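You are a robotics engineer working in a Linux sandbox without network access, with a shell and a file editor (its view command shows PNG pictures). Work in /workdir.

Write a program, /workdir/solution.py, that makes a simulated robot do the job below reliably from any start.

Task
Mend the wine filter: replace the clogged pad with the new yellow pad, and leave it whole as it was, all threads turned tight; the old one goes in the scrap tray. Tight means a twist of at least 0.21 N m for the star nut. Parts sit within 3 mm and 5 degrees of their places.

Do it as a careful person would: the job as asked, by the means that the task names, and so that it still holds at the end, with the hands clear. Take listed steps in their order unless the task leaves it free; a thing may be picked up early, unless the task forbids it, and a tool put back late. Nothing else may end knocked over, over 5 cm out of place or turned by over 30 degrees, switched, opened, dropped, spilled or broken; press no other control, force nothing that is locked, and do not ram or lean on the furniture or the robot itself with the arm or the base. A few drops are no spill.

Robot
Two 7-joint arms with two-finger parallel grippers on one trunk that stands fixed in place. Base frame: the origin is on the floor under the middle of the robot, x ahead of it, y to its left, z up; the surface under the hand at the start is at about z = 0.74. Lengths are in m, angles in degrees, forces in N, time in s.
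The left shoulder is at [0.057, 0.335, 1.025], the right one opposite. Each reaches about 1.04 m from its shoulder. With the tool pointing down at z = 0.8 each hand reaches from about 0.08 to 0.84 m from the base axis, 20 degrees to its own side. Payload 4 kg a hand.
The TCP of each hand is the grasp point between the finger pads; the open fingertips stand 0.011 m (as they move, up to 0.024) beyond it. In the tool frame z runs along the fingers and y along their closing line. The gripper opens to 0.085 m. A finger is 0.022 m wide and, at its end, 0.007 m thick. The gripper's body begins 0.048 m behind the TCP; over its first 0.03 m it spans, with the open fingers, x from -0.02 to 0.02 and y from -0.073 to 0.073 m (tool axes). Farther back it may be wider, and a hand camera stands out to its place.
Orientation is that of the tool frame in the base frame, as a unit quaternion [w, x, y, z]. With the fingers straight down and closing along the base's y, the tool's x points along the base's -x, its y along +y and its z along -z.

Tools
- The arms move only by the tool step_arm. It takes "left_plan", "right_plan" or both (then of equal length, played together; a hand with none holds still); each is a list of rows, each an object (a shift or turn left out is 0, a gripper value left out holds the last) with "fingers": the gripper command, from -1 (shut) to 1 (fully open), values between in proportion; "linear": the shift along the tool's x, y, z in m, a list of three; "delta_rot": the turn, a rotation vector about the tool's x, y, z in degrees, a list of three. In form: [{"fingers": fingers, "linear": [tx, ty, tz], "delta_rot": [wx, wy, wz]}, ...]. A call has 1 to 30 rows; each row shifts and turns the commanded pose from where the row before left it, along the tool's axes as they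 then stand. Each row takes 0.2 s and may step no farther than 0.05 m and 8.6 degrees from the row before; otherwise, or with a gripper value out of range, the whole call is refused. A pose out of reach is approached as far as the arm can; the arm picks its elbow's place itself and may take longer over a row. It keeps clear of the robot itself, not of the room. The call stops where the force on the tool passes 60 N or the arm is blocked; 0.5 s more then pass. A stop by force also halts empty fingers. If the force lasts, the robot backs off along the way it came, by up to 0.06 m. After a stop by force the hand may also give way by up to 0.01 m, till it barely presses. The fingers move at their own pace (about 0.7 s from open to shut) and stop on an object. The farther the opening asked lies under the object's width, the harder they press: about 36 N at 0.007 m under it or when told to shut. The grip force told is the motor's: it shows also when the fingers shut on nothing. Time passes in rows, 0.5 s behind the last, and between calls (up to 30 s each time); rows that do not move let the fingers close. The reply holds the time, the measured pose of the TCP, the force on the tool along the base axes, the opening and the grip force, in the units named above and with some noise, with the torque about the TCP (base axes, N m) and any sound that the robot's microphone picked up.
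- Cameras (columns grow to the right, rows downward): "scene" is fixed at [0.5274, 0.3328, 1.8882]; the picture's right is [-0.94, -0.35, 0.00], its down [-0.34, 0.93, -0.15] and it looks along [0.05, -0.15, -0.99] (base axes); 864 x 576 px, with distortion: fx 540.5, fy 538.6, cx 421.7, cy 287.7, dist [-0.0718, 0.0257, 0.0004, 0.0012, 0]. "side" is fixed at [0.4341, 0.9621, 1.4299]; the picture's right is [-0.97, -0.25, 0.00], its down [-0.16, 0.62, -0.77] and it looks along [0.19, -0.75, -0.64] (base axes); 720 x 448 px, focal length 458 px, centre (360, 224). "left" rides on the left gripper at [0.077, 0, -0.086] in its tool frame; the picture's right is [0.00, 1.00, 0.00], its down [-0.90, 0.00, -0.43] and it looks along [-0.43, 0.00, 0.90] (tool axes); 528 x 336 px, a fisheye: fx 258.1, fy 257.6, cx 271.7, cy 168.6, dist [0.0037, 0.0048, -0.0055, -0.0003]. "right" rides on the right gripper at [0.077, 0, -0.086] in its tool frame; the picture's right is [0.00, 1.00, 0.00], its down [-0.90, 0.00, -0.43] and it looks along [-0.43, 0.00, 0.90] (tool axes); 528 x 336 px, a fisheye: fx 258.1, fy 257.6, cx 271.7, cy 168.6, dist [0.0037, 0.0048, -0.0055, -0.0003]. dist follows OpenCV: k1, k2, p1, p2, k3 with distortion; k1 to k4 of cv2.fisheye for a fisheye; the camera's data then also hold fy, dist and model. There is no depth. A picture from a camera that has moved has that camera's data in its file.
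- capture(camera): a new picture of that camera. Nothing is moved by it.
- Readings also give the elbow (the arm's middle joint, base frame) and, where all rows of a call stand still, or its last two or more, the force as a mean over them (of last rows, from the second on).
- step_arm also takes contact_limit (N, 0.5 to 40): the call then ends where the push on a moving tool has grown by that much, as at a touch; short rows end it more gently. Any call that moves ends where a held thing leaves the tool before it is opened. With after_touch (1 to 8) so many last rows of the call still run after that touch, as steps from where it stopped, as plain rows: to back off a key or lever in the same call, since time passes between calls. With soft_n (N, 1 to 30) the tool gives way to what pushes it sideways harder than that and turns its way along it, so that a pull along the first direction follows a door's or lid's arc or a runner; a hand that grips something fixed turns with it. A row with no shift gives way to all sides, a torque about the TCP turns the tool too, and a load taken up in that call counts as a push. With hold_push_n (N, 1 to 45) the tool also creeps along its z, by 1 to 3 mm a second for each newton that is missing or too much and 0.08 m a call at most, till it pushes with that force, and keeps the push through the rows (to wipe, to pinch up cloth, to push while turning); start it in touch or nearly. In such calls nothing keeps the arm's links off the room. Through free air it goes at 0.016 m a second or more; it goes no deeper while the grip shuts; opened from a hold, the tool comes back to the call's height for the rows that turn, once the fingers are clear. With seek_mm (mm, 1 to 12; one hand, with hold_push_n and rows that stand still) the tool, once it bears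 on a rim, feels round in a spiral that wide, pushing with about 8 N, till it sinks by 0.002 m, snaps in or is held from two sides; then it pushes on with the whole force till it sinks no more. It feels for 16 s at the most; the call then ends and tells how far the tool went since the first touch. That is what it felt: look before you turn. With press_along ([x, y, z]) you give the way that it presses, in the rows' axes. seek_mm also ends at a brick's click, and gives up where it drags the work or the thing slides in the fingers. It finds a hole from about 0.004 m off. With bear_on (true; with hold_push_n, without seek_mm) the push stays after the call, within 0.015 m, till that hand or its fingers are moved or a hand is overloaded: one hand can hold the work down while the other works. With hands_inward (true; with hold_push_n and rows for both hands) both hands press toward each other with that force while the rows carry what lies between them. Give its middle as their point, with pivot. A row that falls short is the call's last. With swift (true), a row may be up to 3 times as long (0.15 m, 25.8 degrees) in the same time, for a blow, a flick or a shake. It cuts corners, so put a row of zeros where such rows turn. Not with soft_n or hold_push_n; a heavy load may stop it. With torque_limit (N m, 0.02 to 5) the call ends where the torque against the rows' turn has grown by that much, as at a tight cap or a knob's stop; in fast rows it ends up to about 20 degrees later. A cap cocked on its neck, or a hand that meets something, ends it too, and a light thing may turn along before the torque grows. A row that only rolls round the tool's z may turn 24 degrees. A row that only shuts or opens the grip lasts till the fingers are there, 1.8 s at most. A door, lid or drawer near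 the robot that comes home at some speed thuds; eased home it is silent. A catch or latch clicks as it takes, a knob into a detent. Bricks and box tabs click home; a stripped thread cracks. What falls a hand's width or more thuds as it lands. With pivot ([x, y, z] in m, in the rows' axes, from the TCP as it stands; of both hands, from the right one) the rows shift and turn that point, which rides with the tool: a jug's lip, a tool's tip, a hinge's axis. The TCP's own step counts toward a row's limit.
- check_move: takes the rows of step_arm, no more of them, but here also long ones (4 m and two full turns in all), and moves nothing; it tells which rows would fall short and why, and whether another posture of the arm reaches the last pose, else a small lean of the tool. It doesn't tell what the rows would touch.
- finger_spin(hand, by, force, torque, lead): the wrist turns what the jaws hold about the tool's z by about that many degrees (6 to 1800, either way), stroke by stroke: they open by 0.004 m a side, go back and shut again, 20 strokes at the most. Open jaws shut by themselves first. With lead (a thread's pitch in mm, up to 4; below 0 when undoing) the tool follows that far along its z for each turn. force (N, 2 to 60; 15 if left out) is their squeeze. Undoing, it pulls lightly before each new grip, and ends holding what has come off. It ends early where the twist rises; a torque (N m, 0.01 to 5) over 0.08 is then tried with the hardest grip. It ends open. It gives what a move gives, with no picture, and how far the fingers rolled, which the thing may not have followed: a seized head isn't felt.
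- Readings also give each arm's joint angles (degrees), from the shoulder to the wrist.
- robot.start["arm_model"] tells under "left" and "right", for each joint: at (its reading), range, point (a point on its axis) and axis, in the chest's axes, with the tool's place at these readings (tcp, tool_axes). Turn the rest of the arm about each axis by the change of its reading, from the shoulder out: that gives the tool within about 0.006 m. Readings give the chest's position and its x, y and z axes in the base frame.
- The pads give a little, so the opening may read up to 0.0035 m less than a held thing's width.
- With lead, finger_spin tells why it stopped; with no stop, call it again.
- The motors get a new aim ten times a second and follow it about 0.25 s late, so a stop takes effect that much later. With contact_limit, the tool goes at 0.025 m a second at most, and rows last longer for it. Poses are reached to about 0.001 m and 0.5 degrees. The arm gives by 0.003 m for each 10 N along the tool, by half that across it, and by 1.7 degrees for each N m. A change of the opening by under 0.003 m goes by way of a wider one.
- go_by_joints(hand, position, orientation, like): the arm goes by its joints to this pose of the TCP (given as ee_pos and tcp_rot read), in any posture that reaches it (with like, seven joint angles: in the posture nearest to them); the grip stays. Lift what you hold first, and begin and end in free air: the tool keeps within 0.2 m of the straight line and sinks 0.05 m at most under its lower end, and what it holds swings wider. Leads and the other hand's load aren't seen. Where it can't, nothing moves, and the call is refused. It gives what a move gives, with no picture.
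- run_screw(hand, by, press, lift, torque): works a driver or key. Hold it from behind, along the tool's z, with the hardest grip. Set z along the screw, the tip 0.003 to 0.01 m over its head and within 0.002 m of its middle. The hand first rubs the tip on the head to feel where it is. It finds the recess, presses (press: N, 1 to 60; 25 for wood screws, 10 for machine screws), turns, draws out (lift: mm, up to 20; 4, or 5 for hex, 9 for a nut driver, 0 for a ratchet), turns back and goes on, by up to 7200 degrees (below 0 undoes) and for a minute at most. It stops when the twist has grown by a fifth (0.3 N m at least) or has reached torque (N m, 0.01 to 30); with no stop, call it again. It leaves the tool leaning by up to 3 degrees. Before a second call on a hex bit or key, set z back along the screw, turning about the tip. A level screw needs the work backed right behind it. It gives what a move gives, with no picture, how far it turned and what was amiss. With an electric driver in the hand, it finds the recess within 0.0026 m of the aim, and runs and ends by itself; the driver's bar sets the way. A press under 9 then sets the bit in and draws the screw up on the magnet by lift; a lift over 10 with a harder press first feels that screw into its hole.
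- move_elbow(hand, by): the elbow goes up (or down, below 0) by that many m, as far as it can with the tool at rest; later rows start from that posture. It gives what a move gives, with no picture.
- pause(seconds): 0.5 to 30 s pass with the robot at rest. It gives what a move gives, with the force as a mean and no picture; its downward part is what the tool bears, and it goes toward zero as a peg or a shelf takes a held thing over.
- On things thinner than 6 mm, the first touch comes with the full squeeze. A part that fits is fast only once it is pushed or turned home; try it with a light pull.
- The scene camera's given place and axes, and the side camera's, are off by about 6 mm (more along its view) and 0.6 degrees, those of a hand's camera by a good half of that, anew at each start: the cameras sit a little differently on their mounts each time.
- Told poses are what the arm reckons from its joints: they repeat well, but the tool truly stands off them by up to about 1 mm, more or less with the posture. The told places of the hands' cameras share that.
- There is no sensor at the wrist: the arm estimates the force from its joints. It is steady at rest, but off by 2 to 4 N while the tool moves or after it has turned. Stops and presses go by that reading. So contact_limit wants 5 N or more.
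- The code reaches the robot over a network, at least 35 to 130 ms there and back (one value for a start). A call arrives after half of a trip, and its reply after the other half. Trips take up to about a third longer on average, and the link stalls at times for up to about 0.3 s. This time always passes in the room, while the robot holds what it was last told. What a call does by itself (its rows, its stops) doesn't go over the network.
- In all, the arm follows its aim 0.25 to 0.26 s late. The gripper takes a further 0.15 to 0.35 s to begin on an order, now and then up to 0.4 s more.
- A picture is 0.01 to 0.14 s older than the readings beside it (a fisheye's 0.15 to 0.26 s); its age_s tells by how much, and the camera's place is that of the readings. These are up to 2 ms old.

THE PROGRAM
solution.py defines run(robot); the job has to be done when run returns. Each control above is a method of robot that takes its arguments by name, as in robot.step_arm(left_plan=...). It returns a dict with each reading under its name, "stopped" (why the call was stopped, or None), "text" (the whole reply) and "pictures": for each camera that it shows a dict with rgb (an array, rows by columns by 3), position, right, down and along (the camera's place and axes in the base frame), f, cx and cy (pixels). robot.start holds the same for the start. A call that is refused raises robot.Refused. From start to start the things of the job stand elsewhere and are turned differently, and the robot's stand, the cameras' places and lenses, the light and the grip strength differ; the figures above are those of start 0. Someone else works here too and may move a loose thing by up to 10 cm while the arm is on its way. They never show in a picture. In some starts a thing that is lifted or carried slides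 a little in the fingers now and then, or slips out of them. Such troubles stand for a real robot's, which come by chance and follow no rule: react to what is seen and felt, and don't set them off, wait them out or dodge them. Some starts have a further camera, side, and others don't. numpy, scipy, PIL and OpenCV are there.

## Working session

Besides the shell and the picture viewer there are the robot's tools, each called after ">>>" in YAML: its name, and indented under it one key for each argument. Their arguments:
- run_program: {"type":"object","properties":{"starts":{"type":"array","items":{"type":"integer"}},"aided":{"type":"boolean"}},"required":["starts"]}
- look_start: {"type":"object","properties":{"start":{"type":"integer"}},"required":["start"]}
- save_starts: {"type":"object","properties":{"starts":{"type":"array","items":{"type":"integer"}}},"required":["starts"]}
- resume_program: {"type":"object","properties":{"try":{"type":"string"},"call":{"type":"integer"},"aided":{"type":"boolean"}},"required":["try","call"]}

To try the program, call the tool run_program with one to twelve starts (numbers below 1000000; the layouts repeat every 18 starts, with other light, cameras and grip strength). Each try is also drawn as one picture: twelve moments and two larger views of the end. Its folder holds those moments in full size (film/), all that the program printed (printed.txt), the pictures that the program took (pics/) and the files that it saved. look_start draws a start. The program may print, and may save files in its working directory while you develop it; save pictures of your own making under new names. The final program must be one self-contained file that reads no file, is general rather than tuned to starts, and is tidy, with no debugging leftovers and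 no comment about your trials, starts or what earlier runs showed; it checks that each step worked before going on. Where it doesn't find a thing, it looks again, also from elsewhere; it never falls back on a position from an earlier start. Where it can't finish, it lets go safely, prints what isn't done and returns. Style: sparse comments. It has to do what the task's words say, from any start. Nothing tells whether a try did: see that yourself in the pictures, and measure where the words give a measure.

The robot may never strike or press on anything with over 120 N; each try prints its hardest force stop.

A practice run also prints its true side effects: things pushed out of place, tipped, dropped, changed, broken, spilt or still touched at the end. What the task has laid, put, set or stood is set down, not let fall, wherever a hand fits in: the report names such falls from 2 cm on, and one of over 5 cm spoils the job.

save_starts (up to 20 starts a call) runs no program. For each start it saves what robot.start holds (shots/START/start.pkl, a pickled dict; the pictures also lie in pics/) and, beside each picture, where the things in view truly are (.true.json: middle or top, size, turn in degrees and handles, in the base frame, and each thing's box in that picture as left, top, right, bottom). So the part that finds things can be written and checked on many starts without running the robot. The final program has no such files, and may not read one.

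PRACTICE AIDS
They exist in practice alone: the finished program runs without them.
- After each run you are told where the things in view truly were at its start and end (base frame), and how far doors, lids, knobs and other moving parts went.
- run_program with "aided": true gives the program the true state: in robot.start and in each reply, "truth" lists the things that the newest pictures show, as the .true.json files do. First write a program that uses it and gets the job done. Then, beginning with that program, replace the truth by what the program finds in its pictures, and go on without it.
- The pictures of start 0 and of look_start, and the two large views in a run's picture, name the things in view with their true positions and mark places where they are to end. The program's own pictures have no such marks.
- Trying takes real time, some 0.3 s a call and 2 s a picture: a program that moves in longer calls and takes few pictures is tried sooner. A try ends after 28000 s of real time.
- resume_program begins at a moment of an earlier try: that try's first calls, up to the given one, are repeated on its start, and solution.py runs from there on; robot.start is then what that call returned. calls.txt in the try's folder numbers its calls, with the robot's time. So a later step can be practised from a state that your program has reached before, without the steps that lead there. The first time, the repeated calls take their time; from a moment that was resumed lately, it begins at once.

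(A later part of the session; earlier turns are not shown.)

View /workdir/pics/z1.png

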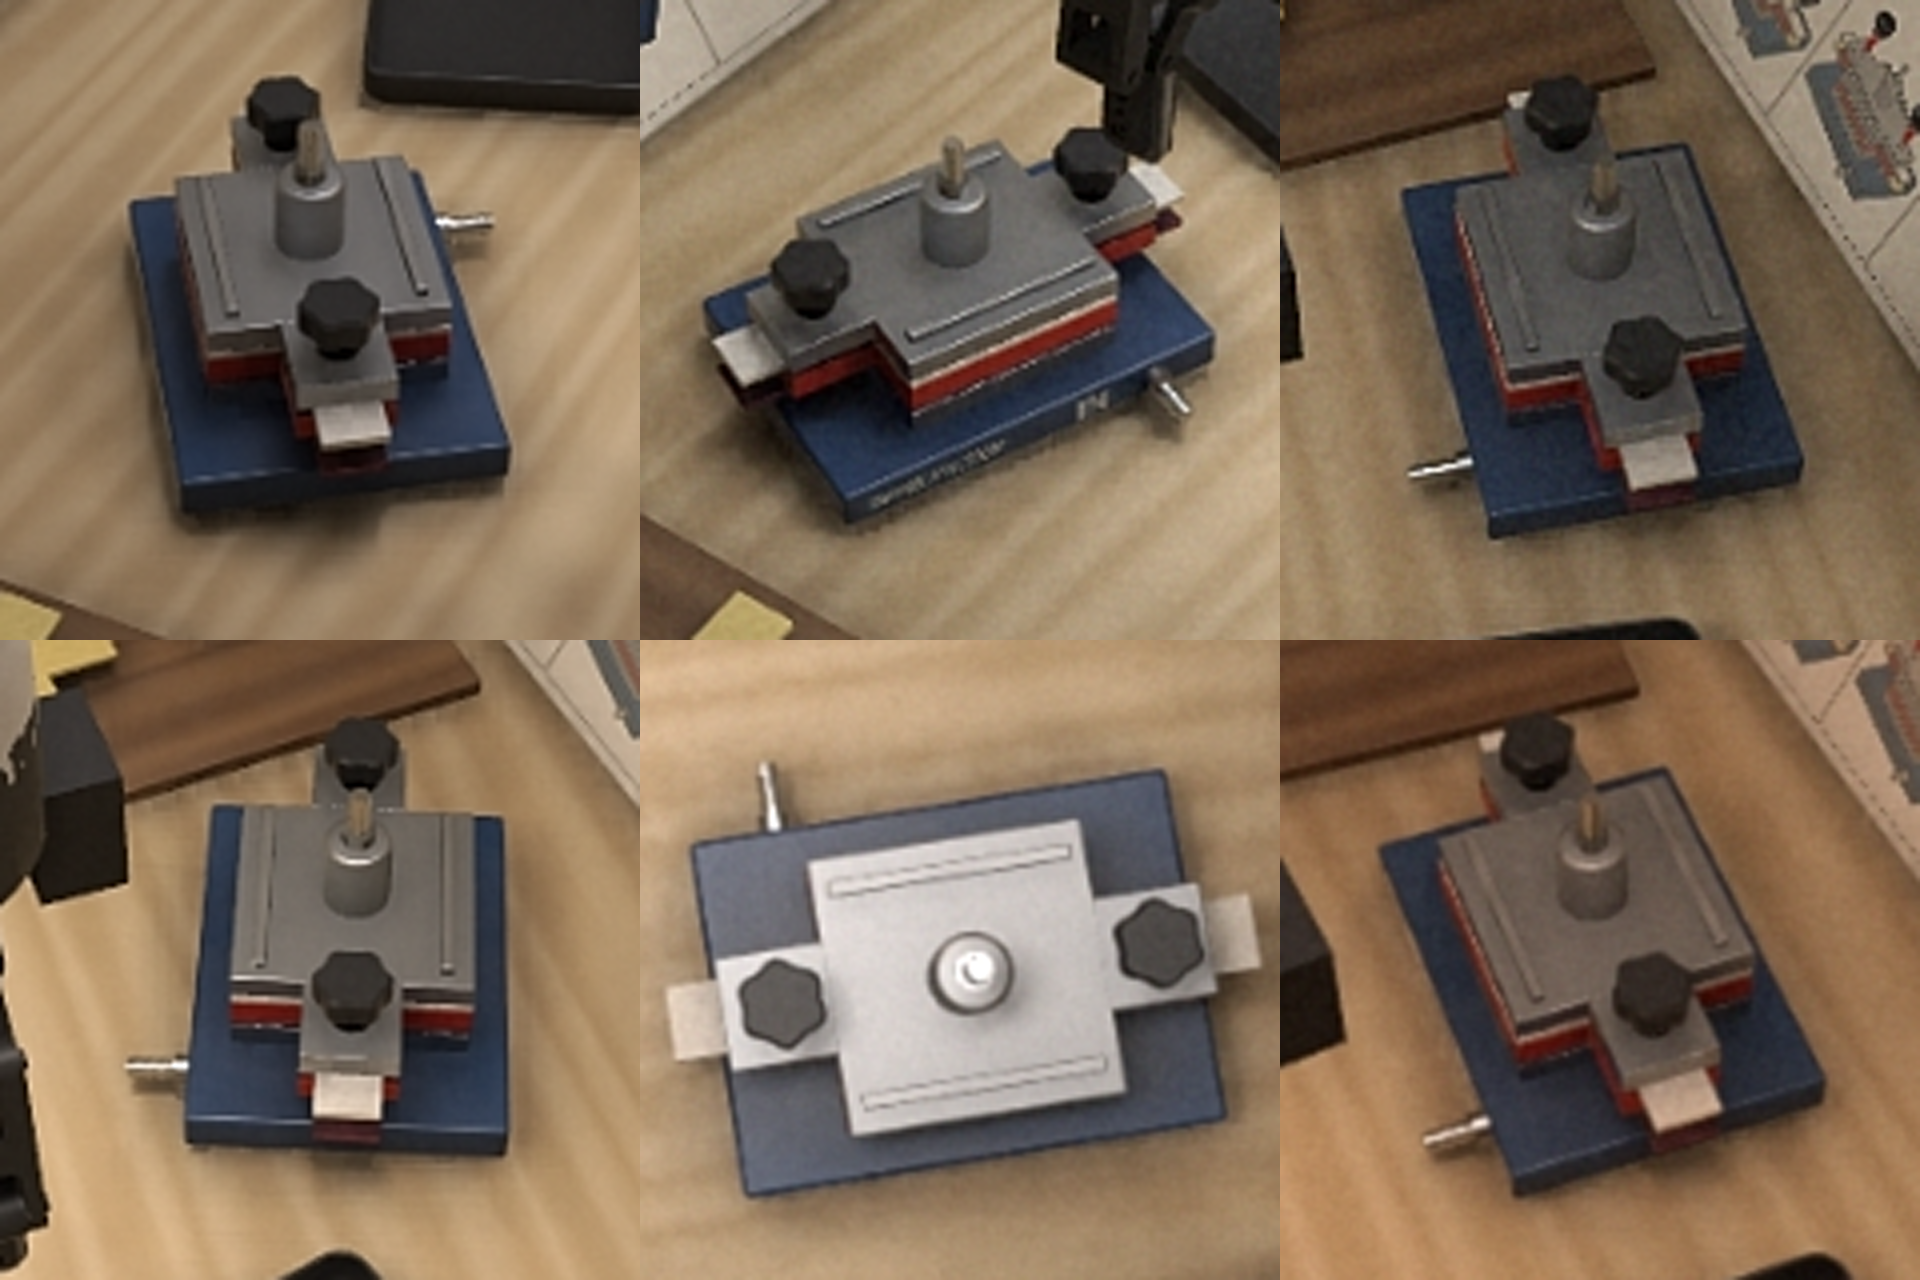

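View /workdir/pics/z2.png

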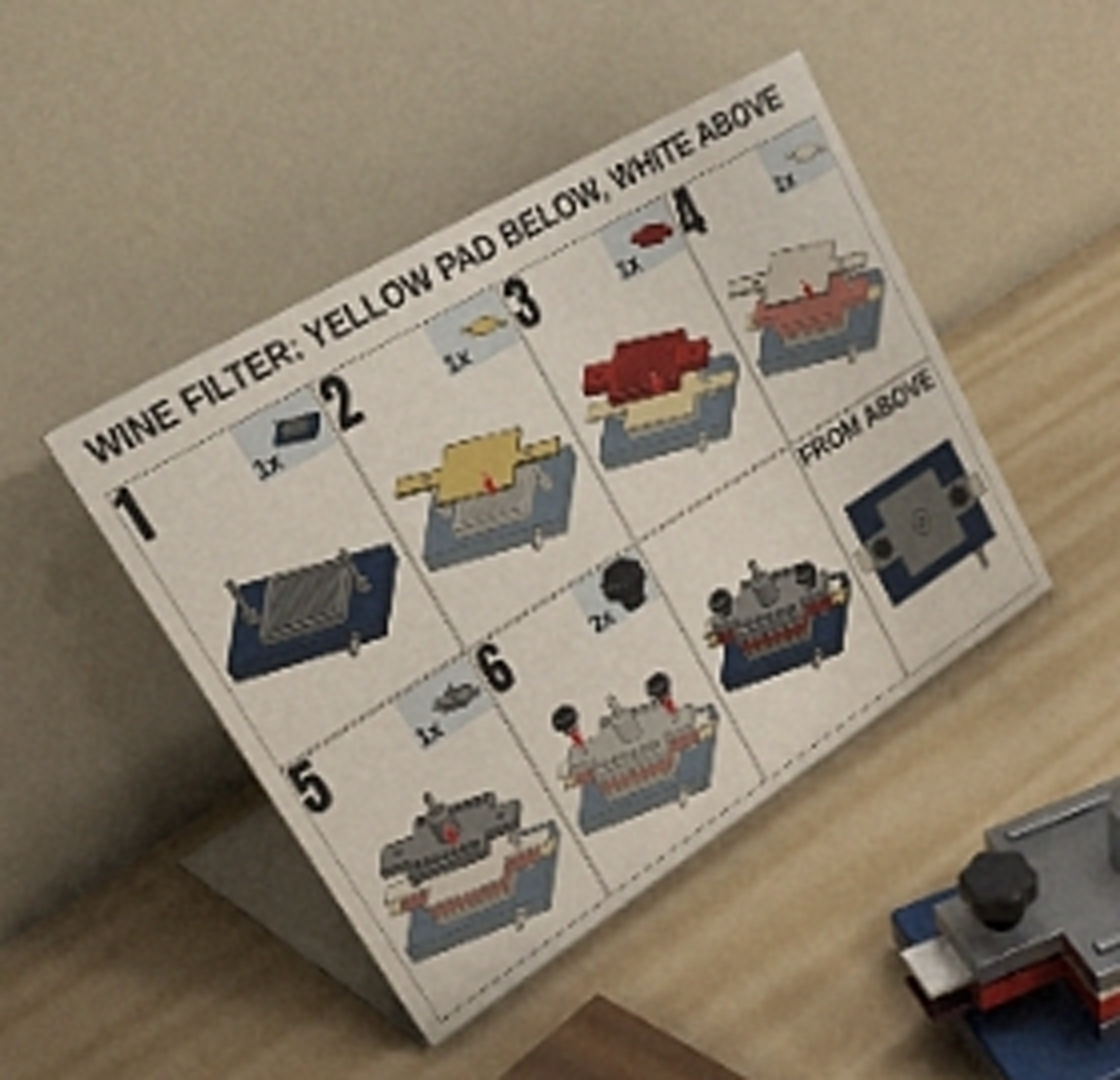

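```bash
cd /workdir; mkdir -p dev; cat > dev/lib0.py <<'E'
import numpy as np, pickle, time
from scipy.spatial.transform import Rotation as Rot
def quat(q): return Rot.from_quat([q[1],q[2],q[3],q[0]]).as_matrix()
def Rz(a): return Rot.from_euler('z',a,degrees=True).as_matrix()
DOWN=np.diag([-1.,1,-1])
class A:
    def __init__(s,robot,side,sh):
        s.r=robot;s.side=side;s.sh=sh
    @property
    def p(s): return np.array(s.sh['last'][s.side+'_ee_pos'])
    @property
    def R(s): return quat(s.sh['last'][s.side+'_tcp_rot'])
    def g(s,k): return s.sh['last'][s.side+'_'+k]
    def note(s,r,tag=''):
        s.sh['last']=r
        if 'truth' in r and r['truth']: s.sh['truth']=r['truth']
        print(tag,'t',r['time'],s.side,r[s.side+'_ee_pos'],np.round(Rot.from_matrix(s.R@DOWN).as_rotvec(degrees=True),1),'F',s.g('force'),'T',s.g('wrist_torque'),'w',s.g('grip_width'),s.g('finger_force'),r['stopped'],list(r.get('pictures') or []), [l for l in r['text'].split('\n') if not l.startswith(('left_','right_','time','chest'))])
        return r
    def rows(s,p,R,step=0.04,rot=8,fingers=None):
        p0,R0=s.p,s.R
        p=np.array(p,float)
        if R is None:R=R0
        w=Rot.from_matrix(R0.T@R).as_rotvec(degrees=True)
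        n=max(1,int(np.ceil(max(np.linalg.norm(p-p0)/step,np.linalg.norm(w)/rot))))
        rows=[];Rc=R0
        for i in range(n):
            row={'linear':list(Rc.T@(p-p0)/n),'delta_rot':list(w/n)}
            if fingers is not None: row['fingers']=fingers
            rows.append(row);Rc=Rc@Rot.from_rotvec(w/n,degrees=True).as_matrix()
        return rows
    def go(s,p,R=None,step=0.04,rot=8,fingers=None,**k):
        rows=s.rows(p,R,step,rot,fingers)
        for i in range(0,len(rows),30):
            r=s.note(s.r.step_arm(**{s.side+'_plan':rows[i:i+30]},**k),'go %s'%np.round(p,4))
            if r['stopped']:break
        return r
    def grip(s,w):
        f=-1 if w<=0 else min(1,2*w/0.085-1)
        return s.note(s.r.step_arm(**{s.side+'_plan':[{'fingers':f}]}),'grip %.3f'%w)
    def cap(s,name,cam=None):
        r=s.r.capture(camera=cam or s.side)
        if 'truth' in r and r['truth']: s.sh['truth']=r['truth']
        r=dict(r); r['before']={k:v for k,v in s.sh['last'].items() if k!='pictures'}
        pickle.dump(r,open(name+'.pkl','wb'))
        return r
def things(sh,name):
    t=sh['truth']
    if isinstance(t,dict): t=t.get('things',t)
    return [x for x in t if x['name']==name]
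E
cat dev/lib0.py > solution.py; cat >> solution.py <<'E'
def run(robot):
    sh={'last':robot.start,'truth':robot.start['truth']}
    print(robot.start['truth'])
    print([m for m in dir(robot) if not m.startswith('_')])
    L=A(robot,'left',sh)
    h=things(sh,'filter head')[0]; c=np.array(h['centre']); yaw=h['yaw']+90
    y=things(sh,'yellow pad')[0]
    t=time.time()
    L.go([c[0]-0.03,c[1],0.95],Rz(yaw)@DOWN); print(time.time()-t)
    r=L.cap('a0'); print(time.time()-t); print(r['text'],r.keys(), r.get('truth'))
    L.go([c[0]-0.03,c[1],0.90],Rz(yaw)@DOWN); L.cap('a1')
    L.go([c[0],c[1],0.92],Rz(yaw+60)@DOWN); L.cap('a2')
    L.go([c[0],c[1],0.92],Rz(yaw-60)@DOWN); L.cap('a3')
    L.go([c[0],c[1]+.07,0.87],Rz(yaw-90)@DOWN); L.cap('a4')
    L.go([c[0],c[1]+.07,0.95],Rz(yaw-90)@DOWN)
    L.go([y['centre'][0],y['centre'][1],0.9],Rz(0)@DOWN); L.cap('a5')
    L.go([y['centre'][0]-0.02,y['centre'][1],0.81],Rz(0)@DOWN); L.cap('a6')
    L.grip(0); L.cap('a7')
    L.grip(0.04); L.cap('a8')
    print(time.time()-t)
E
```

```text
(no output)
```

>>> run_program:
  starts: [16]
  aided: true

```text
start 16: the program ran to its end; ended at 18 s after 19 calls; force stops 0; side effects: none; picture: runs/002_start16/film.png
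truly, at the start (base frame, m): filter base middle [0.596, 0.187, 0.78], turned -96.0 degrees; yellow pad middle [0.569, 0.474, 0.764], turned -87.0 degrees; red filter plate middle [0.61, 0.186, 0.786], turned -96.0 degrees; white pad middle [0.61, 0.186, 0.794], turned -96.0 degrees; filter head middle [0.61, 0.186, 0.832], turned -96.0 degrees; star nut middle [0.618, 0.256, 0.821], turned -96.0 degrees; star nut middle [0.602, 0.116, 0.821], turned -96.0 degrees; clogged pad middle [0.61, 0.186, 0.778], turned -96.0 degrees; scrap top [0.625, -0.152, 0.744], turned -68.0 degrees; scrap tray middle [0.625, -0.152, 0.751], turned -68.0 degrees
truly, at the end (base frame, m): filter base middle [0.596, 0.187, 0.78], turned -96.0 degrees; yellow pad middle [0.569, 0.474, 0.764], turned -87.0 degrees; red filter plate middle [0.61, 0.186, 0.786], turned -96.0 degrees; white pad middle [0.61, 0.186, 0.794], turned -96.0 degrees; filter head middle [0.61, 0.186, 0.832], turned -96.0 degrees; star nut middle [0.618, 0.256, 0.821], turned -96.0 degrees; star nut middle [0.602, 0.116, 0.821], turned -96.0 degrees; clogged pad middle [0.61, 0.186, 0.778], turned -96.0 degrees; scrap top [0.625, -0.152, 0.744], turned -68.0 degrees; pad board middle [0.644, 0.478, 0.751], turned -87.0 degrees; scrap tray middle [0.625, -0.152, 0.751], turned -68.0 degrees
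: -84.0, 'tilt': 0, 'foot_top_z': [0.74, 1.005]}, {'name': 'scrap tray', 'centre': [0.625, -0.152, 0.751], 'size': [0.27, 0.15, 0.022], 'yaw': -68.0, 'tilt': 0, 'foot_top_z': [0.74, 0.762]}]
go [0.58  0.186 0.9  ] t 2.9 left [0.5794, 0.186, 0.9003] [ 0.  -0.1 -6.3] F [-0.8, -0.9, 0.7] T [0.18, -0.04, 0.02] w 0.0851 0.0 None [] ["left joints allow a turn about the tool's z of: [40.0, -360.0]"]
go [0.61  0.186 0.92 ] t 5.1 left [0.611, 0.1863, 0.92] [ 0.2  0.  54.3] F [0.5, -1.3, 2.6] T [0.27, -0.06, -0.06] w 0.0851 0.1 None [] ["left joints allow a turn about the tool's z of: [90.0, -320.0]"]
go [0.61  0.186 0.92 ] t 9.6 left [0.6084, 0.1861, 0.9193] [  0.   -0.4 -54.9] F [0.7, 1.8, -2.6] T [-0.39, 0.26, 0.04] w 0.0851 0.1 None [] ['left hand out of reach, approached as far as the arm can: row 15 (row 15: joint 6, 7 at its end (1 is at the shoulder); short by 0.001 m and 4.0 degrees)', "left joints allow a turn about the tool's z of: [0.0, -350.0]"]
go [0.61  0.256 0.87 ] t 10.4 left [0.6076, 0.1863, 0.9199] [  0.   -0.4 -54.8] F [-0.1, 1.3, -3.3] T [-0.19, 0.19, -0.07] w 0.0851 0.0 None [] ['left hand out of reach, approached as far as the arm can: row 1 (row 1: joint 6, 7 at its end (1 is at the shoulder); short by 0.014 m and 7.0 degrees)', "left joints allow a turn about the tool's z of: [0.0, -350.0]"]
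go [0.61  0.256 0.95 ] t 11.3 left [0.6067, 0.1865, 0.9195] [  0.1  -0.4 -55.3] F [0.6, 1.3, -2.7] T [-0.3, 0.27, -0.08] w 0.0851 0.1 None [] ['left hand out of reach, approached as far as the arm can: row 1 (row 1: joint 6, 7 at its end (1 is at the shoulder); short by 0.012 m and 7.0 degrees)', "left joints allow a turn about the tool's z of: [0.0, -350.0]"]
go [0.569 0.474 0.9  ] t 13.5 left [0.5685, 0.4739, 0.8997] [ 0.  -0.5  0. ] F [-0.7, -0.8, 0.6] T [0.13, -0.12, 0.0] w 0.0851 0.0 None [] ["left joints allow a turn about the tool's z of: [30.0, -360.0]"]
go [0.549 0.474 0.81 ] t 14.7 left [0.549, 0.4741, 0.8105] [ 0.3  0.  -0.1] F [1.1, 0.4, 1.9] T [0.01, -0.03, 0.05] w 0.0851 0.1 None [] ["left joints allow a turn about the tool's z of: [30.0, -360.0]"]
grip 0.000 t 16.4 left [0.5489, 0.4743, 0.8104] [ 0.2  0.  -0.1] F [0.9, 0.2, 1.3] T [0.08, 0.05, 0.06] w 0.0 28.9 None [] ["left joints allow a turn about the tool's z of: [30.0, -360.0]"]
grip 0.040 t 17.9 left [0.5489, 0.4742, 0.8104] [ 0.2  0.  -0.1] F [1.1, 0.1, 0.8] T [0.06, 0.09, 0.05] w 0.04 0.0 None [] ["left joints allow a turn about the tool's z of: [30.0, -360.0]"]
25.758252143859863
```

```bash
cd /workdir; ls -R runs/002_start16 | head -60; head -c 5000 runs/002_start16/printed.txt; cat runs/002_start16/calls.txt | cut -c1-200 | head -5; cat > dev/mont.py <<'E'
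import sys,pickle,cv2,numpy as np
def mont(files,out,cols=3,sc=1.2):
    ims=[]
    for f in files:
        if f.endswith('.pkl'):
            d=pickle.load(open(f,'rb')); im=list(d['pictures'].values())[0]['rgb'][:,:,::-1].copy()
        else: im=cv2.imread(f)
        im=cv2.resize(im,(int(528*sc),int(336*sc)),interpolation=cv2.INTER_CUBIC)
        cv2.putText(im,f.split('/')[-1].rsplit('.',1)[0],(5,18),0,0.55,(0,255,0),1)
        ims.append(im)
    while len(ims)%cols: ims.append(ims[0]*0)
    cv2.imwrite(out,np.vstack([np.hstack(ims[i:i+cols]) for i in range(0,len(ims),cols)]))
if __name__=='__main__':
    mont(sys.argv[4:],sys.argv[1],int(sys.argv[2]),float(sys.argv[3]))
E
python3 dev/mont.py pics/m.png 3 1.2 runs/002_start16/a[0-8].pkl
```

```text
runs/002_start16:
a0.pkl
a1.pkl
a2.pkl
a3.pkl
a4.pkl
a5.pkl
a6.pkl
a7.pkl
a8.pkl
calls.txt
film
film.png
pics
printed.txt
solution.py

runs/002_start16/film:
00_0s.png
01_0s.png
02_5s.png
03_5s.png
04_5s.png
05_10s.png
06_10s.png
07_16s.png
08_16s.png
09_16s.png
10_18s.png
11_18s.png

runs/002_start16/pics:
000_left.json
000_left.png
000_right.json
000_right.png
000_scene.json
000_scene.png
000_side.json
000_side.png
002_left.json
002_left.png
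004_left.json
004_left.png
007_left.json
007_left.png
009_left.json
009_left.png
012_left.json
012_left.png
015_left.json
015_left.png
017_left.json
017_left.png
020_left.json
020_left.png
022_left.json
022_left.png
[{'name': 'filter base', 'centre': [0.596, 0.187, 0.78], 'size': [0.19, 0.167, 0.08], 'yaw': -96.0, 'tilt': 0, 'foot_top_z': [0.74, 0.82]}, {'name': 'yellow pad', 'centre': [0.569, 0.474, 0.764], 'size': [0.224, 0.104, 0.004], 'yaw': -87.0, 'tilt': 0, 'foot_top_z': [0.762, 0.766]}, {'name': 'red filter plate', 'centre': [0.61, 0.186, 0.786], 'size': [0.184, 0.104, 0.012], 'yaw': -96.0, 'tilt': 0, 'foot_top_z': [0.78, 0.792]}, {'name': 'white pad', 'centre': [0.61, 0.186, 0.794], 'size': [0.224, 0.104, 0.004], 'yaw': -96.0, 'tilt': 0, 'foot_top_z': [0.792, 0.796]}, {'name': 'filter head', 'centre': [0.61, 0.186, 0.832], 'size': [0.184, 0.104, 0.073], 'yaw': -96.0, 'tilt': 0, 'foot_top_z': [0.796, 0.869]}, {'name': 'star nut', 'centre': [0.618, 0.256, 0.821], 'size': [0.033, 0.029, 0.026], 'yaw': -96.0, 'tilt': 0, 'foot_top_z': [0.808, 0.834]}, {'name': 'star nut', 'centre': [0.602, 0.116, 0.821], 'size': [0.033, 0.029, 0.026], 'yaw': -96.0, 'tilt': 0, 'foot_top_z': [0.808, 0.834]}, {'name': 'clogged pad', 'centre': [0.61, 0.186, 0.778], 'size': [0.224, 0.104, 0.004], 'yaw': -96.0, 'tilt': 0, 'foot_top_z': [0.776, 0.78]}, {'name': 'scrap', 'top': [0.625, -0.152, 0.744], 'size': [0.264, 0.144], 'yaw': -68.0}, {'name': 'scrap tray', 'centre': [0.625, -0.152, 0.751], 'size': [0.27, 0.15, 0.022], 'yaw': -68.0, 'tilt': 0, 'foot_top_z': [0.74, 0.762]}]
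['Refused', 'start']
go [0.58  0.186 0.95 ] t 1.8 left [0.5801, 0.1853, 0.9498] [ 0.   0.2 -5.8] F [1.1, -1.3, 0.0] T [0.1, 0.27, -0.07] w 0.0851 0.1 None [] ["left joints allow a turn about the tool's z of: [40.0, -360.0]"]
1.5876760482788086
2.808523416519165
taken dict_keys(['stopped', 'text', 'taken', 'truth', 'pictures', 'before']) [{'name': 'filter base', 'centre': [0.596, 0.187, 0.78], 'size': [0.19, 0.167, 0.08], 'yaw': -96.0, 'tilt': 0, 'foot_top_z': [0.74, 0.82]}, {'name': 'yellow pad', 'centre': [0.569, 0.474, 0.764], 'size': [0.224, 0.104, 0.004], 'yaw': -87.0, 'tilt': 0, 'foot_top_z': [0.762, 0.766]}, {'name': 'red filter plate', 'centre': [0.61, 0.186, 0.786], 'size': [0.184, 0.104, 0.012], 'yaw': -96.0, 'tilt': 0, 'foot_top_z': [0.78, 0.792]}, {'name': 'white pad', 'centre': [0.61, 0.186, 0.794], 'size': [0.224, 0.104, 0.004], 'yaw': -96.0, 'tilt': 0, 'foot_top_z': [0.792, 0.796]}, {'name': 'filter head', 'centre': [0.61, 0.186, 0.832], 'size': [0.184, 0.104, 0.073], 'yaw': -96.0, 'tilt': 0, 'foot_top_z': [0.796, 0.869]}, {'name': 'star nut', 'centre': [0.618, 0.256, 0.821], 'size': [0.033, 0.029, 0.026], 'yaw': -96.0, 'tilt': 0, 'foot_top_z': [0.808, 0.834]}, {'name': 'star nut', 'centre': [0.602, 0.116, 0.821], 'size': [0.033, 0.029, 0.026], 'yaw': -96.0, 'tilt': 0, 'foot_top_z': [0.808, 0.834]}, {'name': 'clogged pad', 'centre': [0.61, 0.186, 0.778], 'size': [0.224, 0.104, 0.004], 'yaw': -96.0, 'tilt': 0, 'foot_top_z': [0.776, 0.78]}, {'name': 'scrap', 'top': [0.625, -0.152, 0.744], 'size': [0.264, 0.144], 'yaw': -68.0}, {'name': 'pad board', 'centre': [0.644, 0.478, 0.751], 'size': [0.26, 0.29, 0.022], 'yaw': -87.0, 'tilt': 0, 'foot_top_z': [0.74, 0.762]}, {'name': 'wine filter leaflet', 'centre': [0.942, 0.139, 0.873], 'size': [0.42, 0.193, 0.265], 'yaw':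 -84.0, 'tilt': 0, 'foot_top_z': [0.74, 1.005]}, {'name': 'scrap tray', 'centre': [0.625, -0.152, 0.751], 'size': [0.27, 0.15, 0.022], 'yaw': -68.0, 'tilt': 0, 'foot_top_z': [0.74, 0.762]}]
go [0.58  0.186 0.9  ] t 2.9 left [0.5794, 0.186, 0.9003] [ 0.  -0.1 -6.3] F [-0.8, -0.9, 0.7] T [0.18, -0.04, 0.02] w 0.0851 0.0 None [] ["left joints allow a turn about the tool's z of: [40.0, -360.0]"]
go [0.61  0.186 0.92 ] t 5.1 left [0.611, 0.1863, 0.92] [ 0.2  0.  54.3] F [0.5, -1.3, 2.6] T [0.27, -0.06, -0.06] w 0.0851 0.1 None [] ["left joints allow a turn about the tool's z of: [90.0, -320.0]"]
go [0.61  0.186 0.92 ] t 9.6 left [0.6084, 0.1861, 0.9193] [  0.   -0.4 -54.9] F [0.7, 1.8, -2.6] T [-0.39, 0.26, 0.04] w 0.0851 0.1 None [] ['left hand out of reach, approached as far as the arm can: row 15 (row 15: joint 6, 7 at its end (1 is at the shoulder); short by 0.001 m and 4.0 degrees)', "left joints allow a turn about the tool's z of: [0.0, -350.0]"]
go [0.61  0.256 0.87 ] t 10.4 left [0.6076, 0.1863, 0.9199] [  0.   -0.4 -54.8] F [-0.1, 1.3, -3.3] T [-0.19, 0.19, -0.07] w 0.0851 0.0 None [] ['left hand out of reach, approached as far as the arm can: row 1 (row 1: joint 6, 7 at its end (1 is at the shoulder); short by 0.014 m and 7.0 degrees)', "left joints allow a turn about the tool's z of: [0.0, -350.0]"]
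go [0.61  0.256 0.95 ] t 11.3 left [0.6067, 0.1865, 0.9195] [  0.1  -0.4 -55.3] F [0.6, 1.3, -2.7] T [-0.3, 0.27, -0.08] w 0.0851 0.1 None [] ['left hand out of reach, approached as far as the arm can: row 1 (row 1: joint 6, 7 at its end (1 is at the shoulder); short by 0.012 m and 7.0 degrees)', "left joints allow a turn about the tool's z of: [0.0, -350.0]"]
go [0.569 0.474 0.9  ] t 13.5 left [0.5685, 0.4739, 0.8997] [ 0.  -0.5  0. ] F [-0.7, -0.8, 0.6] T [0.13, -0.12, 0.0] w 0.0851 0.0 None []1 1.8 s step_arm
2 1.9 s capture
3 2.9 s step_arm
4 2.9 s capture
5 5.1 s step_arm
```

View /workdir/pics/m.png

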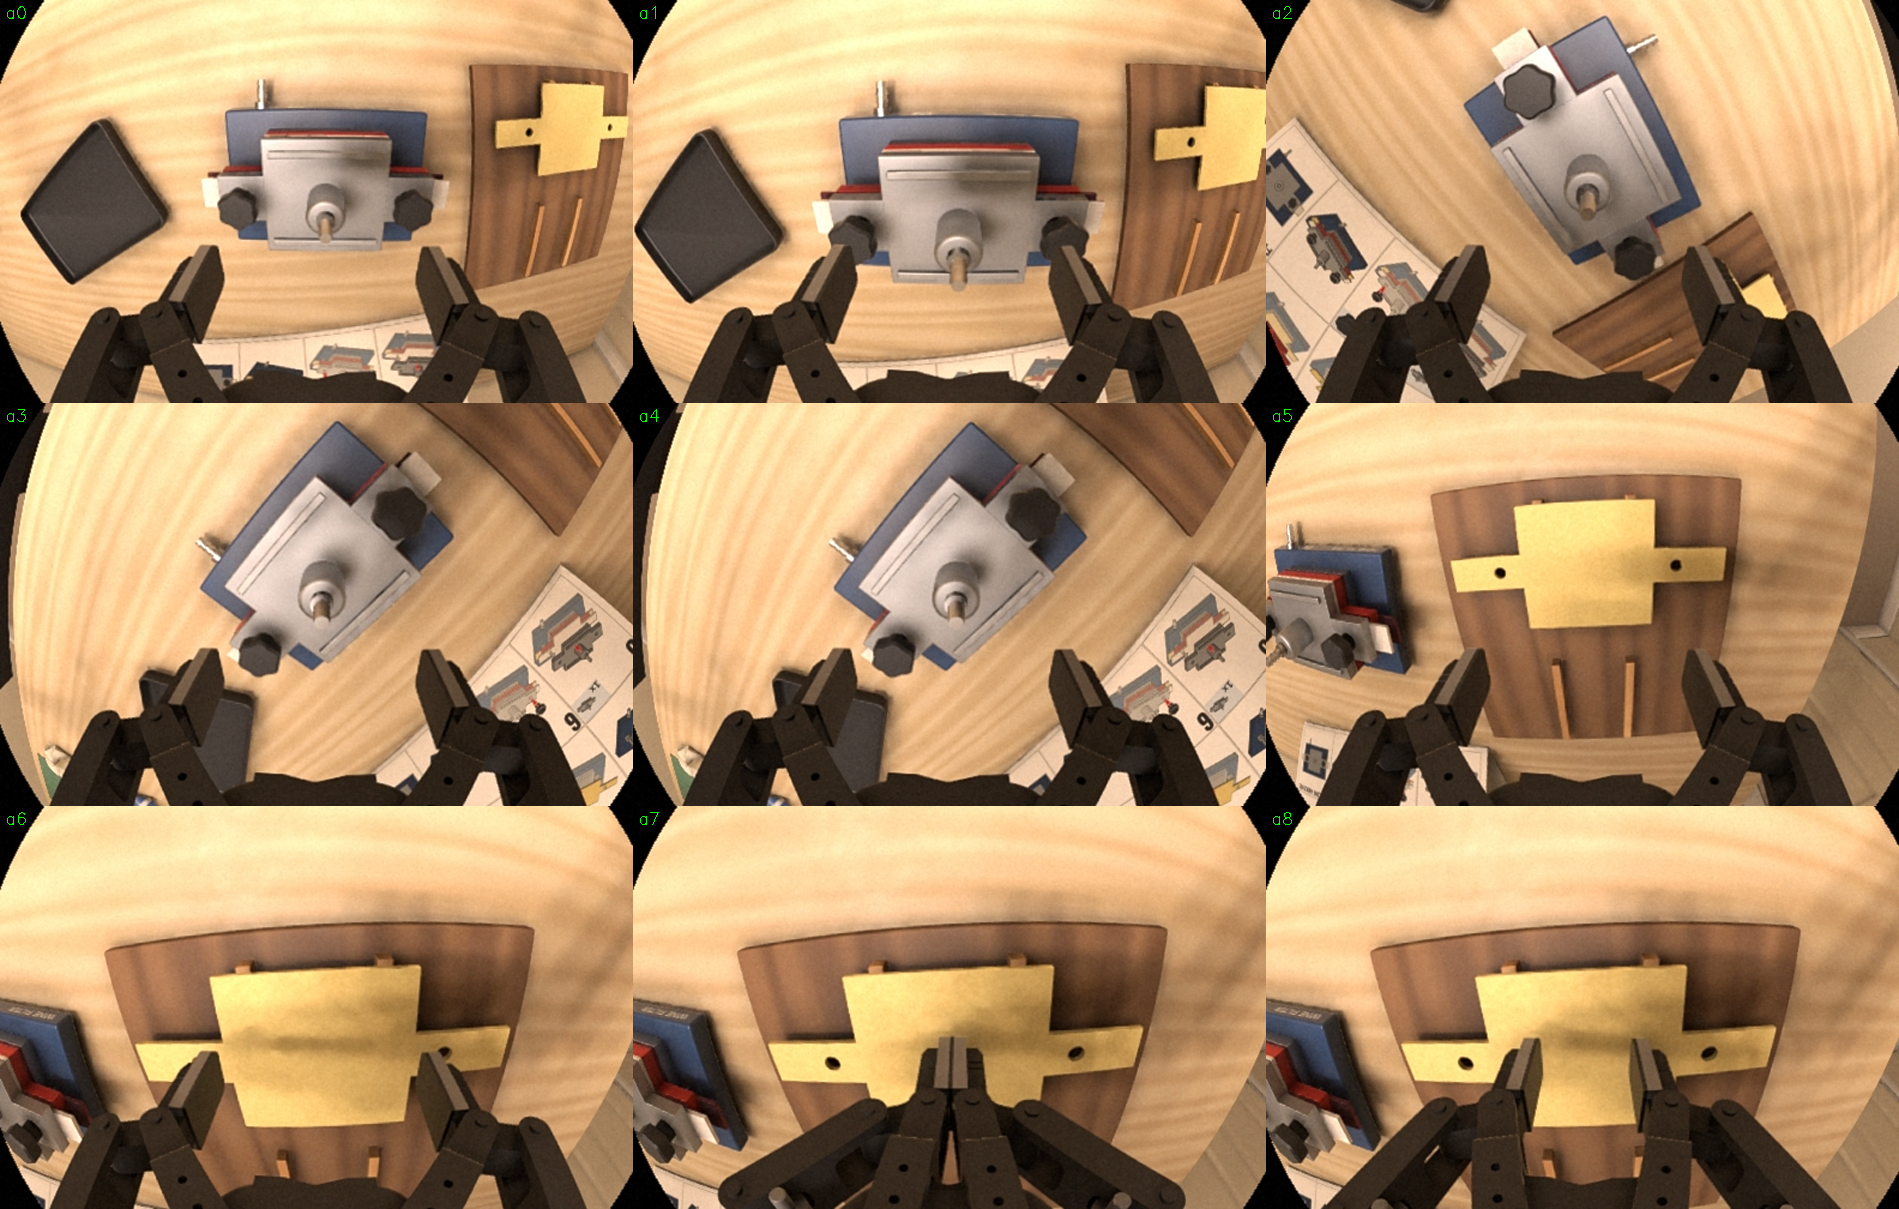

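```bash
cd /workdir; cat dev/lib0.py > solution.py; cat >> solution.py <<'E'
def run(robot):
    sh={'last':robot.start,'truth':robot.start['truth']}
    L=A(robot,'left',sh)
    h=things(sh,'filter head')[0]; c=np.array(h['centre']); yaw=h['yaw']+90
    nuts=sorted([np.array(n['centre']) for n in things(sh,'star nut')],key=lambda n:-n[1])
    n=nuts[0]
    R=Rz(yaw+60)@DOWN
    L.go([n[0],n[1],0.9],R,fingers=0.2)
    for i in range(2): L.note(robot.step_arm(left_plan=[{}]),'still')
    for i in range(3): L.go([n[0],n[1],0.9],R)
    L.note(robot.pause(seconds=1),'pause')
    L.go([n[0],n[1],0.84],R,step=0.02)
    L.go([n[0],n[1],0.84],R)
    L.cap('b0')
    L.grip(0.02); L.cap('b1')
    t=time.time()
    for k in range(4):
        r=L.note(robot.finger_spin(hand='left',by=-360,force=20,torque=0.6,lead=-1.5),'spin'); print(time.time()-t)
        L.cap('c%d'%k); print(things(sh,'star nut'),things(sh,'filter base'))
E
```

```text
(no output)
```

>>> run_program:
  starts: [16]
  aided: true

```text
start 16: the program ran to its end; ended at 165 s after 20 calls; force stops 0; side effects: none; picture: runs/003_start16/film.png
truly, at the start (base frame, m): filter base middle [0.596, 0.187, 0.78], turned -96.0 degrees; yellow pad middle [0.569, 0.474, 0.764], turned -87.0 degrees; red filter plate middle [0.61, 0.186, 0.786], turned -96.0 degrees; white pad middle [0.61, 0.186, 0.794], turned -96.0 degrees; filter head middle [0.61, 0.186, 0.832], turned -96.0 degrees; star nut middle [0.618, 0.256, 0.821], turned -96.0 degrees; star nut middle [0.602, 0.116, 0.821], turned -96.0 degrees; clogged pad middle [0.61, 0.186, 0.778], turned -96.0 degrees; scrap top [0.625, -0.152, 0.744], turned -68.0 degrees; scrap tray middle [0.625, -0.152, 0.751], turned -68.0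 degrees
truly, at the end (base frame, m): filter base middle [0.596, 0.187, 0.78], turned -96.0 degrees; yellow pad middle [0.569, 0.474, 0.764], turned -87.0 degrees; red filter plate middle [0.61, 0.186, 0.786], turned -96.0 degrees; white pad middle [0.61, 0.186, 0.794], turned -96.0 degrees; filter head middle [0.61, 0.186, 0.832], turned -96.0 degrees; star nut middle [0.618, 0.256, 0.826], turned -97.0 degrees; star nut middle [0.602, 0.116, 0.821], turned -96.0 degrees; clogged pad middle [0.61, 0.186, 0.778], turned -96.0 degrees; scrap top [0.625, -0.152, 0.744], turned -68.0 degrees; pad board middle [0.644, 0.478, 0.751], turned -87.0 degrees; wine filter leaflet middle [0.942, 0.139, 0.873], turned -84.0 degrees; scrap tray middle [0.625, -0.152, 0.751], turned -68.0 degrees
the tool's z of: [90.0, -330.0]"]
spin t 40.5 left [0.6171, 0.2551, 0.8418] [-1.000e-01 -0.000e+00 -1.254e+02] F [-0.5, -2.7, 5.5] T [0.78, -0.42, 0.18] w 0.0488 0.0 None [] ['fingers rolled: -360.0', 'strokes: 3']
76.05549216270447
[{'name': 'star nut', 'centre': [0.618, 0.256, 0.822], 'size': [0.033, 0.029, 0.026], 'yaw': -96.0, 'tilt': 0, 'foot_top_z': [0.809, 0.835]}, {'name': 'star nut', 'centre': [0.602, 0.116, 0.821], 'size': [0.033, 0.029, 0.026], 'yaw': -96.0, 'tilt': 0, 'foot_top_z': [0.808, 0.834]}] [{'name': 'filter base', 'centre': [0.596, 0.187, 0.78], 'size': [0.19, 0.167, 0.08], 'yaw': -96.0, 'tilt': 0, 'foot_top_z': [0.74, 0.82]}]
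spin t 82.0 left [0.6173, 0.2553, 0.8436] [ 1.000e-01 -0.000e+00 -1.255e+02] F [-0.1, -2.6, 5.1] T [0.65, -0.34, 0.22] w 0.0488 0.0 None [] ['fingers rolled: -360.0', 'strokes: 4']
164.99786567687988
[{'name': 'star nut', 'centre': [0.618, 0.256, 0.823], 'size': [0.033, 0.029, 0.026], 'yaw': -96.0, 'tilt': 0, 'foot_top_z': [0.81, 0.836]}, {'name': 'star nut', 'centre': [0.602, 0.116, 0.821], 'size': [0.033, 0.029, 0.026], 'yaw': -96.0, 'tilt': 0, 'foot_top_z': [0.808, 0.834]}] [{'name': 'filter base', 'centre': [0.596, 0.187, 0.78], 'size': [0.19, 0.167, 0.08], 'yaw': -96.0, 'tilt': 0, 'foot_top_z': [0.74, 0.82]}]
spin t 124.0 left [0.6172, 0.255, 0.8454] [  -0.     0.6 -125.3] F [-0.5, -2.7, 5.2] T [0.76, -0.38, 0.07] w 0.0488 0.0 None [] ['fingers rolled: -360.0', 'strokes: 4']
236.30329728126526
[{'name': 'star nut', 'centre': [0.618, 0.256, 0.825], 'size': [0.033, 0.029, 0.026], 'yaw': -96.0, 'tilt': 0, 'foot_top_z': [0.812, 0.838]}, {'name': 'star nut', 'centre': [0.602, 0.116, 0.821], 'size': [0.033, 0.029, 0.026], 'yaw': -96.0, 'tilt': 0, 'foot_top_z': [0.808, 0.834]}] [{'name': 'filter base', 'centre': [0.596, 0.187, 0.78], 'size': [0.19, 0.167, 0.08], 'yaw': -96.0, 'tilt': 0, 'foot_top_z': [0.74, 0.82]}]
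spin t 165.1 left [0.6174, 0.2549, 0.8476] [  -0.4    1.1 -125.3] F [0.8, -3.2, 6.5] T [0.68, -0.14, 0.15] w 0.0488 0.0 None [] ['fingers rolled: -360.0', 'strokes: 4']
303.81049251556396
[{'name': 'star nut', 'centre': [0.618, 0.256, 0.826], 'size': [0.033, 0.029, 0.026], 'yaw': -97.0, 'tilt': 0, 'foot_top_z': [0.813, 0.839]}, {'name': 'star nut', 'centre': [0.602, 0.116, 0.821], 'size': [0.033, 0.029, 0.026], 'yaw': -96.0, 'tilt': 0, 'foot_top_z': [0.808, 0.834]}] [{'name': 'filter base', 'centre': [0.596, 0.187, 0.78], 'size': [0.19, 0.167, 0.08], 'yaw': -96.0, 'tilt': 0, 'foot_top_z': [0.74, 0.82]}]
```

```bash
cd /workdir; head -20 runs/003_start16/printed.txt | cut -c1-330; python3 dev/mont.py pics/m.png 3 1.2 runs/003_start16/b[01].pkl runs/003_start16/c3.pkl
```

```text
go [0.618 0.256 0.9  ] t 2.7 left [0.6178, 0.2566, 0.9007] [ 0.1  0.  53.7] F [-0.6, -2.9, 3.3] T [0.56, -0.32, 0.06] w 0.0511 0.1 None [] ["left joints allow a turn about the tool's z of: [90.0, -330.0]"]
still t 4.3 left [0.6178, 0.2555, 0.8996] [ 0.1  0.  53.7] F [0.2, -2.6, 2.8] T [0.68, -0.23, 0.18] w 0.0511 0.0 None [] ["left joints allow a turn about the tool's z of: [90.0, -330.0]"]
still t 5.0 left [0.6178, 0.2557, 0.8997] [ 0.1  0.  53.7] F [0.1, -2.4, 3.1] T [0.64, -0.28, 0.13] w 0.0511 0.0 None [] ["left joints allow a turn about the tool's z of: [90.0, -330.0]"]
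go [0.618 0.256 0.9  ] t 5.8 left [0.6178, 0.2555, 0.8997] [ 0.1  0.  54.3] F [0.2, -2.1, 2.6] T [0.64, -0.25, 0.12] w 0.0511 0.1 None [] ["left joints allow a turn about the tool's z of: [90.0, -330.0]"]
go [0.618 0.256 0.9  ] t 6.6 left [0.6177, 0.2566, 0.9007] [ 0.1  0.  54.3] F [0.7, -1.9, 2.4] T [0.48, -0.17, 0.22] w 0.0511 0.1 None [] ["left joints allow a turn about the tool's z of: [90.0, -330.0]"]
go [0.618 0.256 0.9  ] t 7.4 left [0.6186, 0.256, 0.8994] [-0.4  0.1 53.7] F [0.0, -1.5, 2.9] T [0.43, -0.27, 0.16] w 0.0511 0.1 None [] ["left joints allow a turn about the tool's z of: [90.0, -330.0]"]
pause t 8.9 left [0.6186, 0.256, 0.8997] [-0.4  0.1 53.7] F [0.1, -1.8, 2.7] T [0.42, -0.21, 0.16] w 0.0511 0.0 None [] []
go [0.618 0.256 0.84 ] t 10.1 left [0.6178, 0.2558, 0.8396] [ 0.1 -0.4 53.6] F [0.6, -2.2, 2.2] T [0.48, -0.04, 0.0] w 0.0511 0.0 None [] ["left joints allow a turn about the tool's z of: [90.0, -330.0]"]
go [0.618 0.256 0.84 ] t 10.9 left [0.6185, 0.2564, 0.8401] [-0.2  0.4 54.3] F [-0.1, -2.6, 1.4] T [0.61, -0.12, 0.11] w 0.0511 0.0 None [] ["left joints allow a turn about the tool's z of: [90.0, -330.0]"]
grip 0.020 t 12.3 left [0.6185, 0.2568, 0.8403] [-0.2  0.4 54.3] F [0.5, -2.6, 1.9] T [0.68, 0.15, 0.15] w 0.0329 34.3 None [] ["left joints allow a turn about the tool's z of: [90.0, -330.0]"]
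spin t 40.5 left [0.6171, 0.2551, 0.8418] [-1.000e-01 -0.000e+00 -1.254e+02] F [-0.5, -2.7, 5.5] T [0.78, -0.42, 0.18] w 0.0488 0.0 None [] ['fingers rolled: -360.0', 'strokes: 3']
76.05549216270447
[{'name': 'star nut', 'centre': [0.618, 0.256, 0.822], 'size': [0.033, 0.029, 0.026], 'yaw': -96.0, 'tilt': 0, 'foot_top_z': [0.809, 0.835]}, {'name': 'star nut', 'centre': [0.602, 0.116, 0.821], 'size': [0.033, 0.029, 0.026], 'yaw': -96.0, 'tilt': 0, 'foot_top_z': [0.808, 0.834]}] [{'name': 'filter base', 'centre': [0.596, 0.18
spin t 82.0 left [0.6173, 0.2553, 0.8436] [ 1.000e-01 -0.000e+00 -1.255e+02] F [-0.1, -2.6, 5.1] T [0.65, -0.34, 0.22] w 0.0488 0.0 None [] ['fingers rolled: -360.0', 'strokes: 4']
164.99786567687988
[{'name': 'star nut', 'centre': [0.618, 0.256, 0.823], 'size': [0.033, 0.029, 0.026], 'yaw': -96.0, 'tilt': 0, 'foot_top_z': [0.81, 0.836]}, {'name': 'star nut', 'centre': [0.602, 0.116, 0.821], 'size': [0.033, 0.029, 0.026], 'yaw': -96.0, 'tilt': 0, 'foot_top_z': [0.808, 0.834]}] [{'name': 'filter base', 'centre': [0.596, 0.187
spin t 124.0 left [0.6172, 0.255, 0.8454] [  -0.     0.6 -125.3] F [-0.5, -2.7, 5.2] T [0.76, -0.38, 0.07] w 0.0488 0.0 None [] ['fingers rolled: -360.0', 'strokes: 4']
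236.30329728126526
[{'name': 'star nut', 'centre': [0.618, 0.256, 0.825], 'size': [0.033, 0.029, 0.026], 'yaw': -96.0, 'tilt': 0, 'foot_top_z': [0.812, 0.838]}, {'name': 'star nut', 'centre': [0.602, 0.116, 0.821], 'size': [0.033, 0.029, 0.026], 'yaw': -96.0, 'tilt': 0, 'foot_top_z': [0.808, 0.834]}] [{'name': 'filter base', 'centre': [0.596, 0.18
spin t 165.1 left [0.6174, 0.2549, 0.8476] [  -0.4    1.1 -125.3] F [0.8, -3.2, 6.5] T [0.68, -0.14, 0.15] w 0.0488 0.0 None [] ['fingers rolled: -360.0', 'strokes: 4']
```

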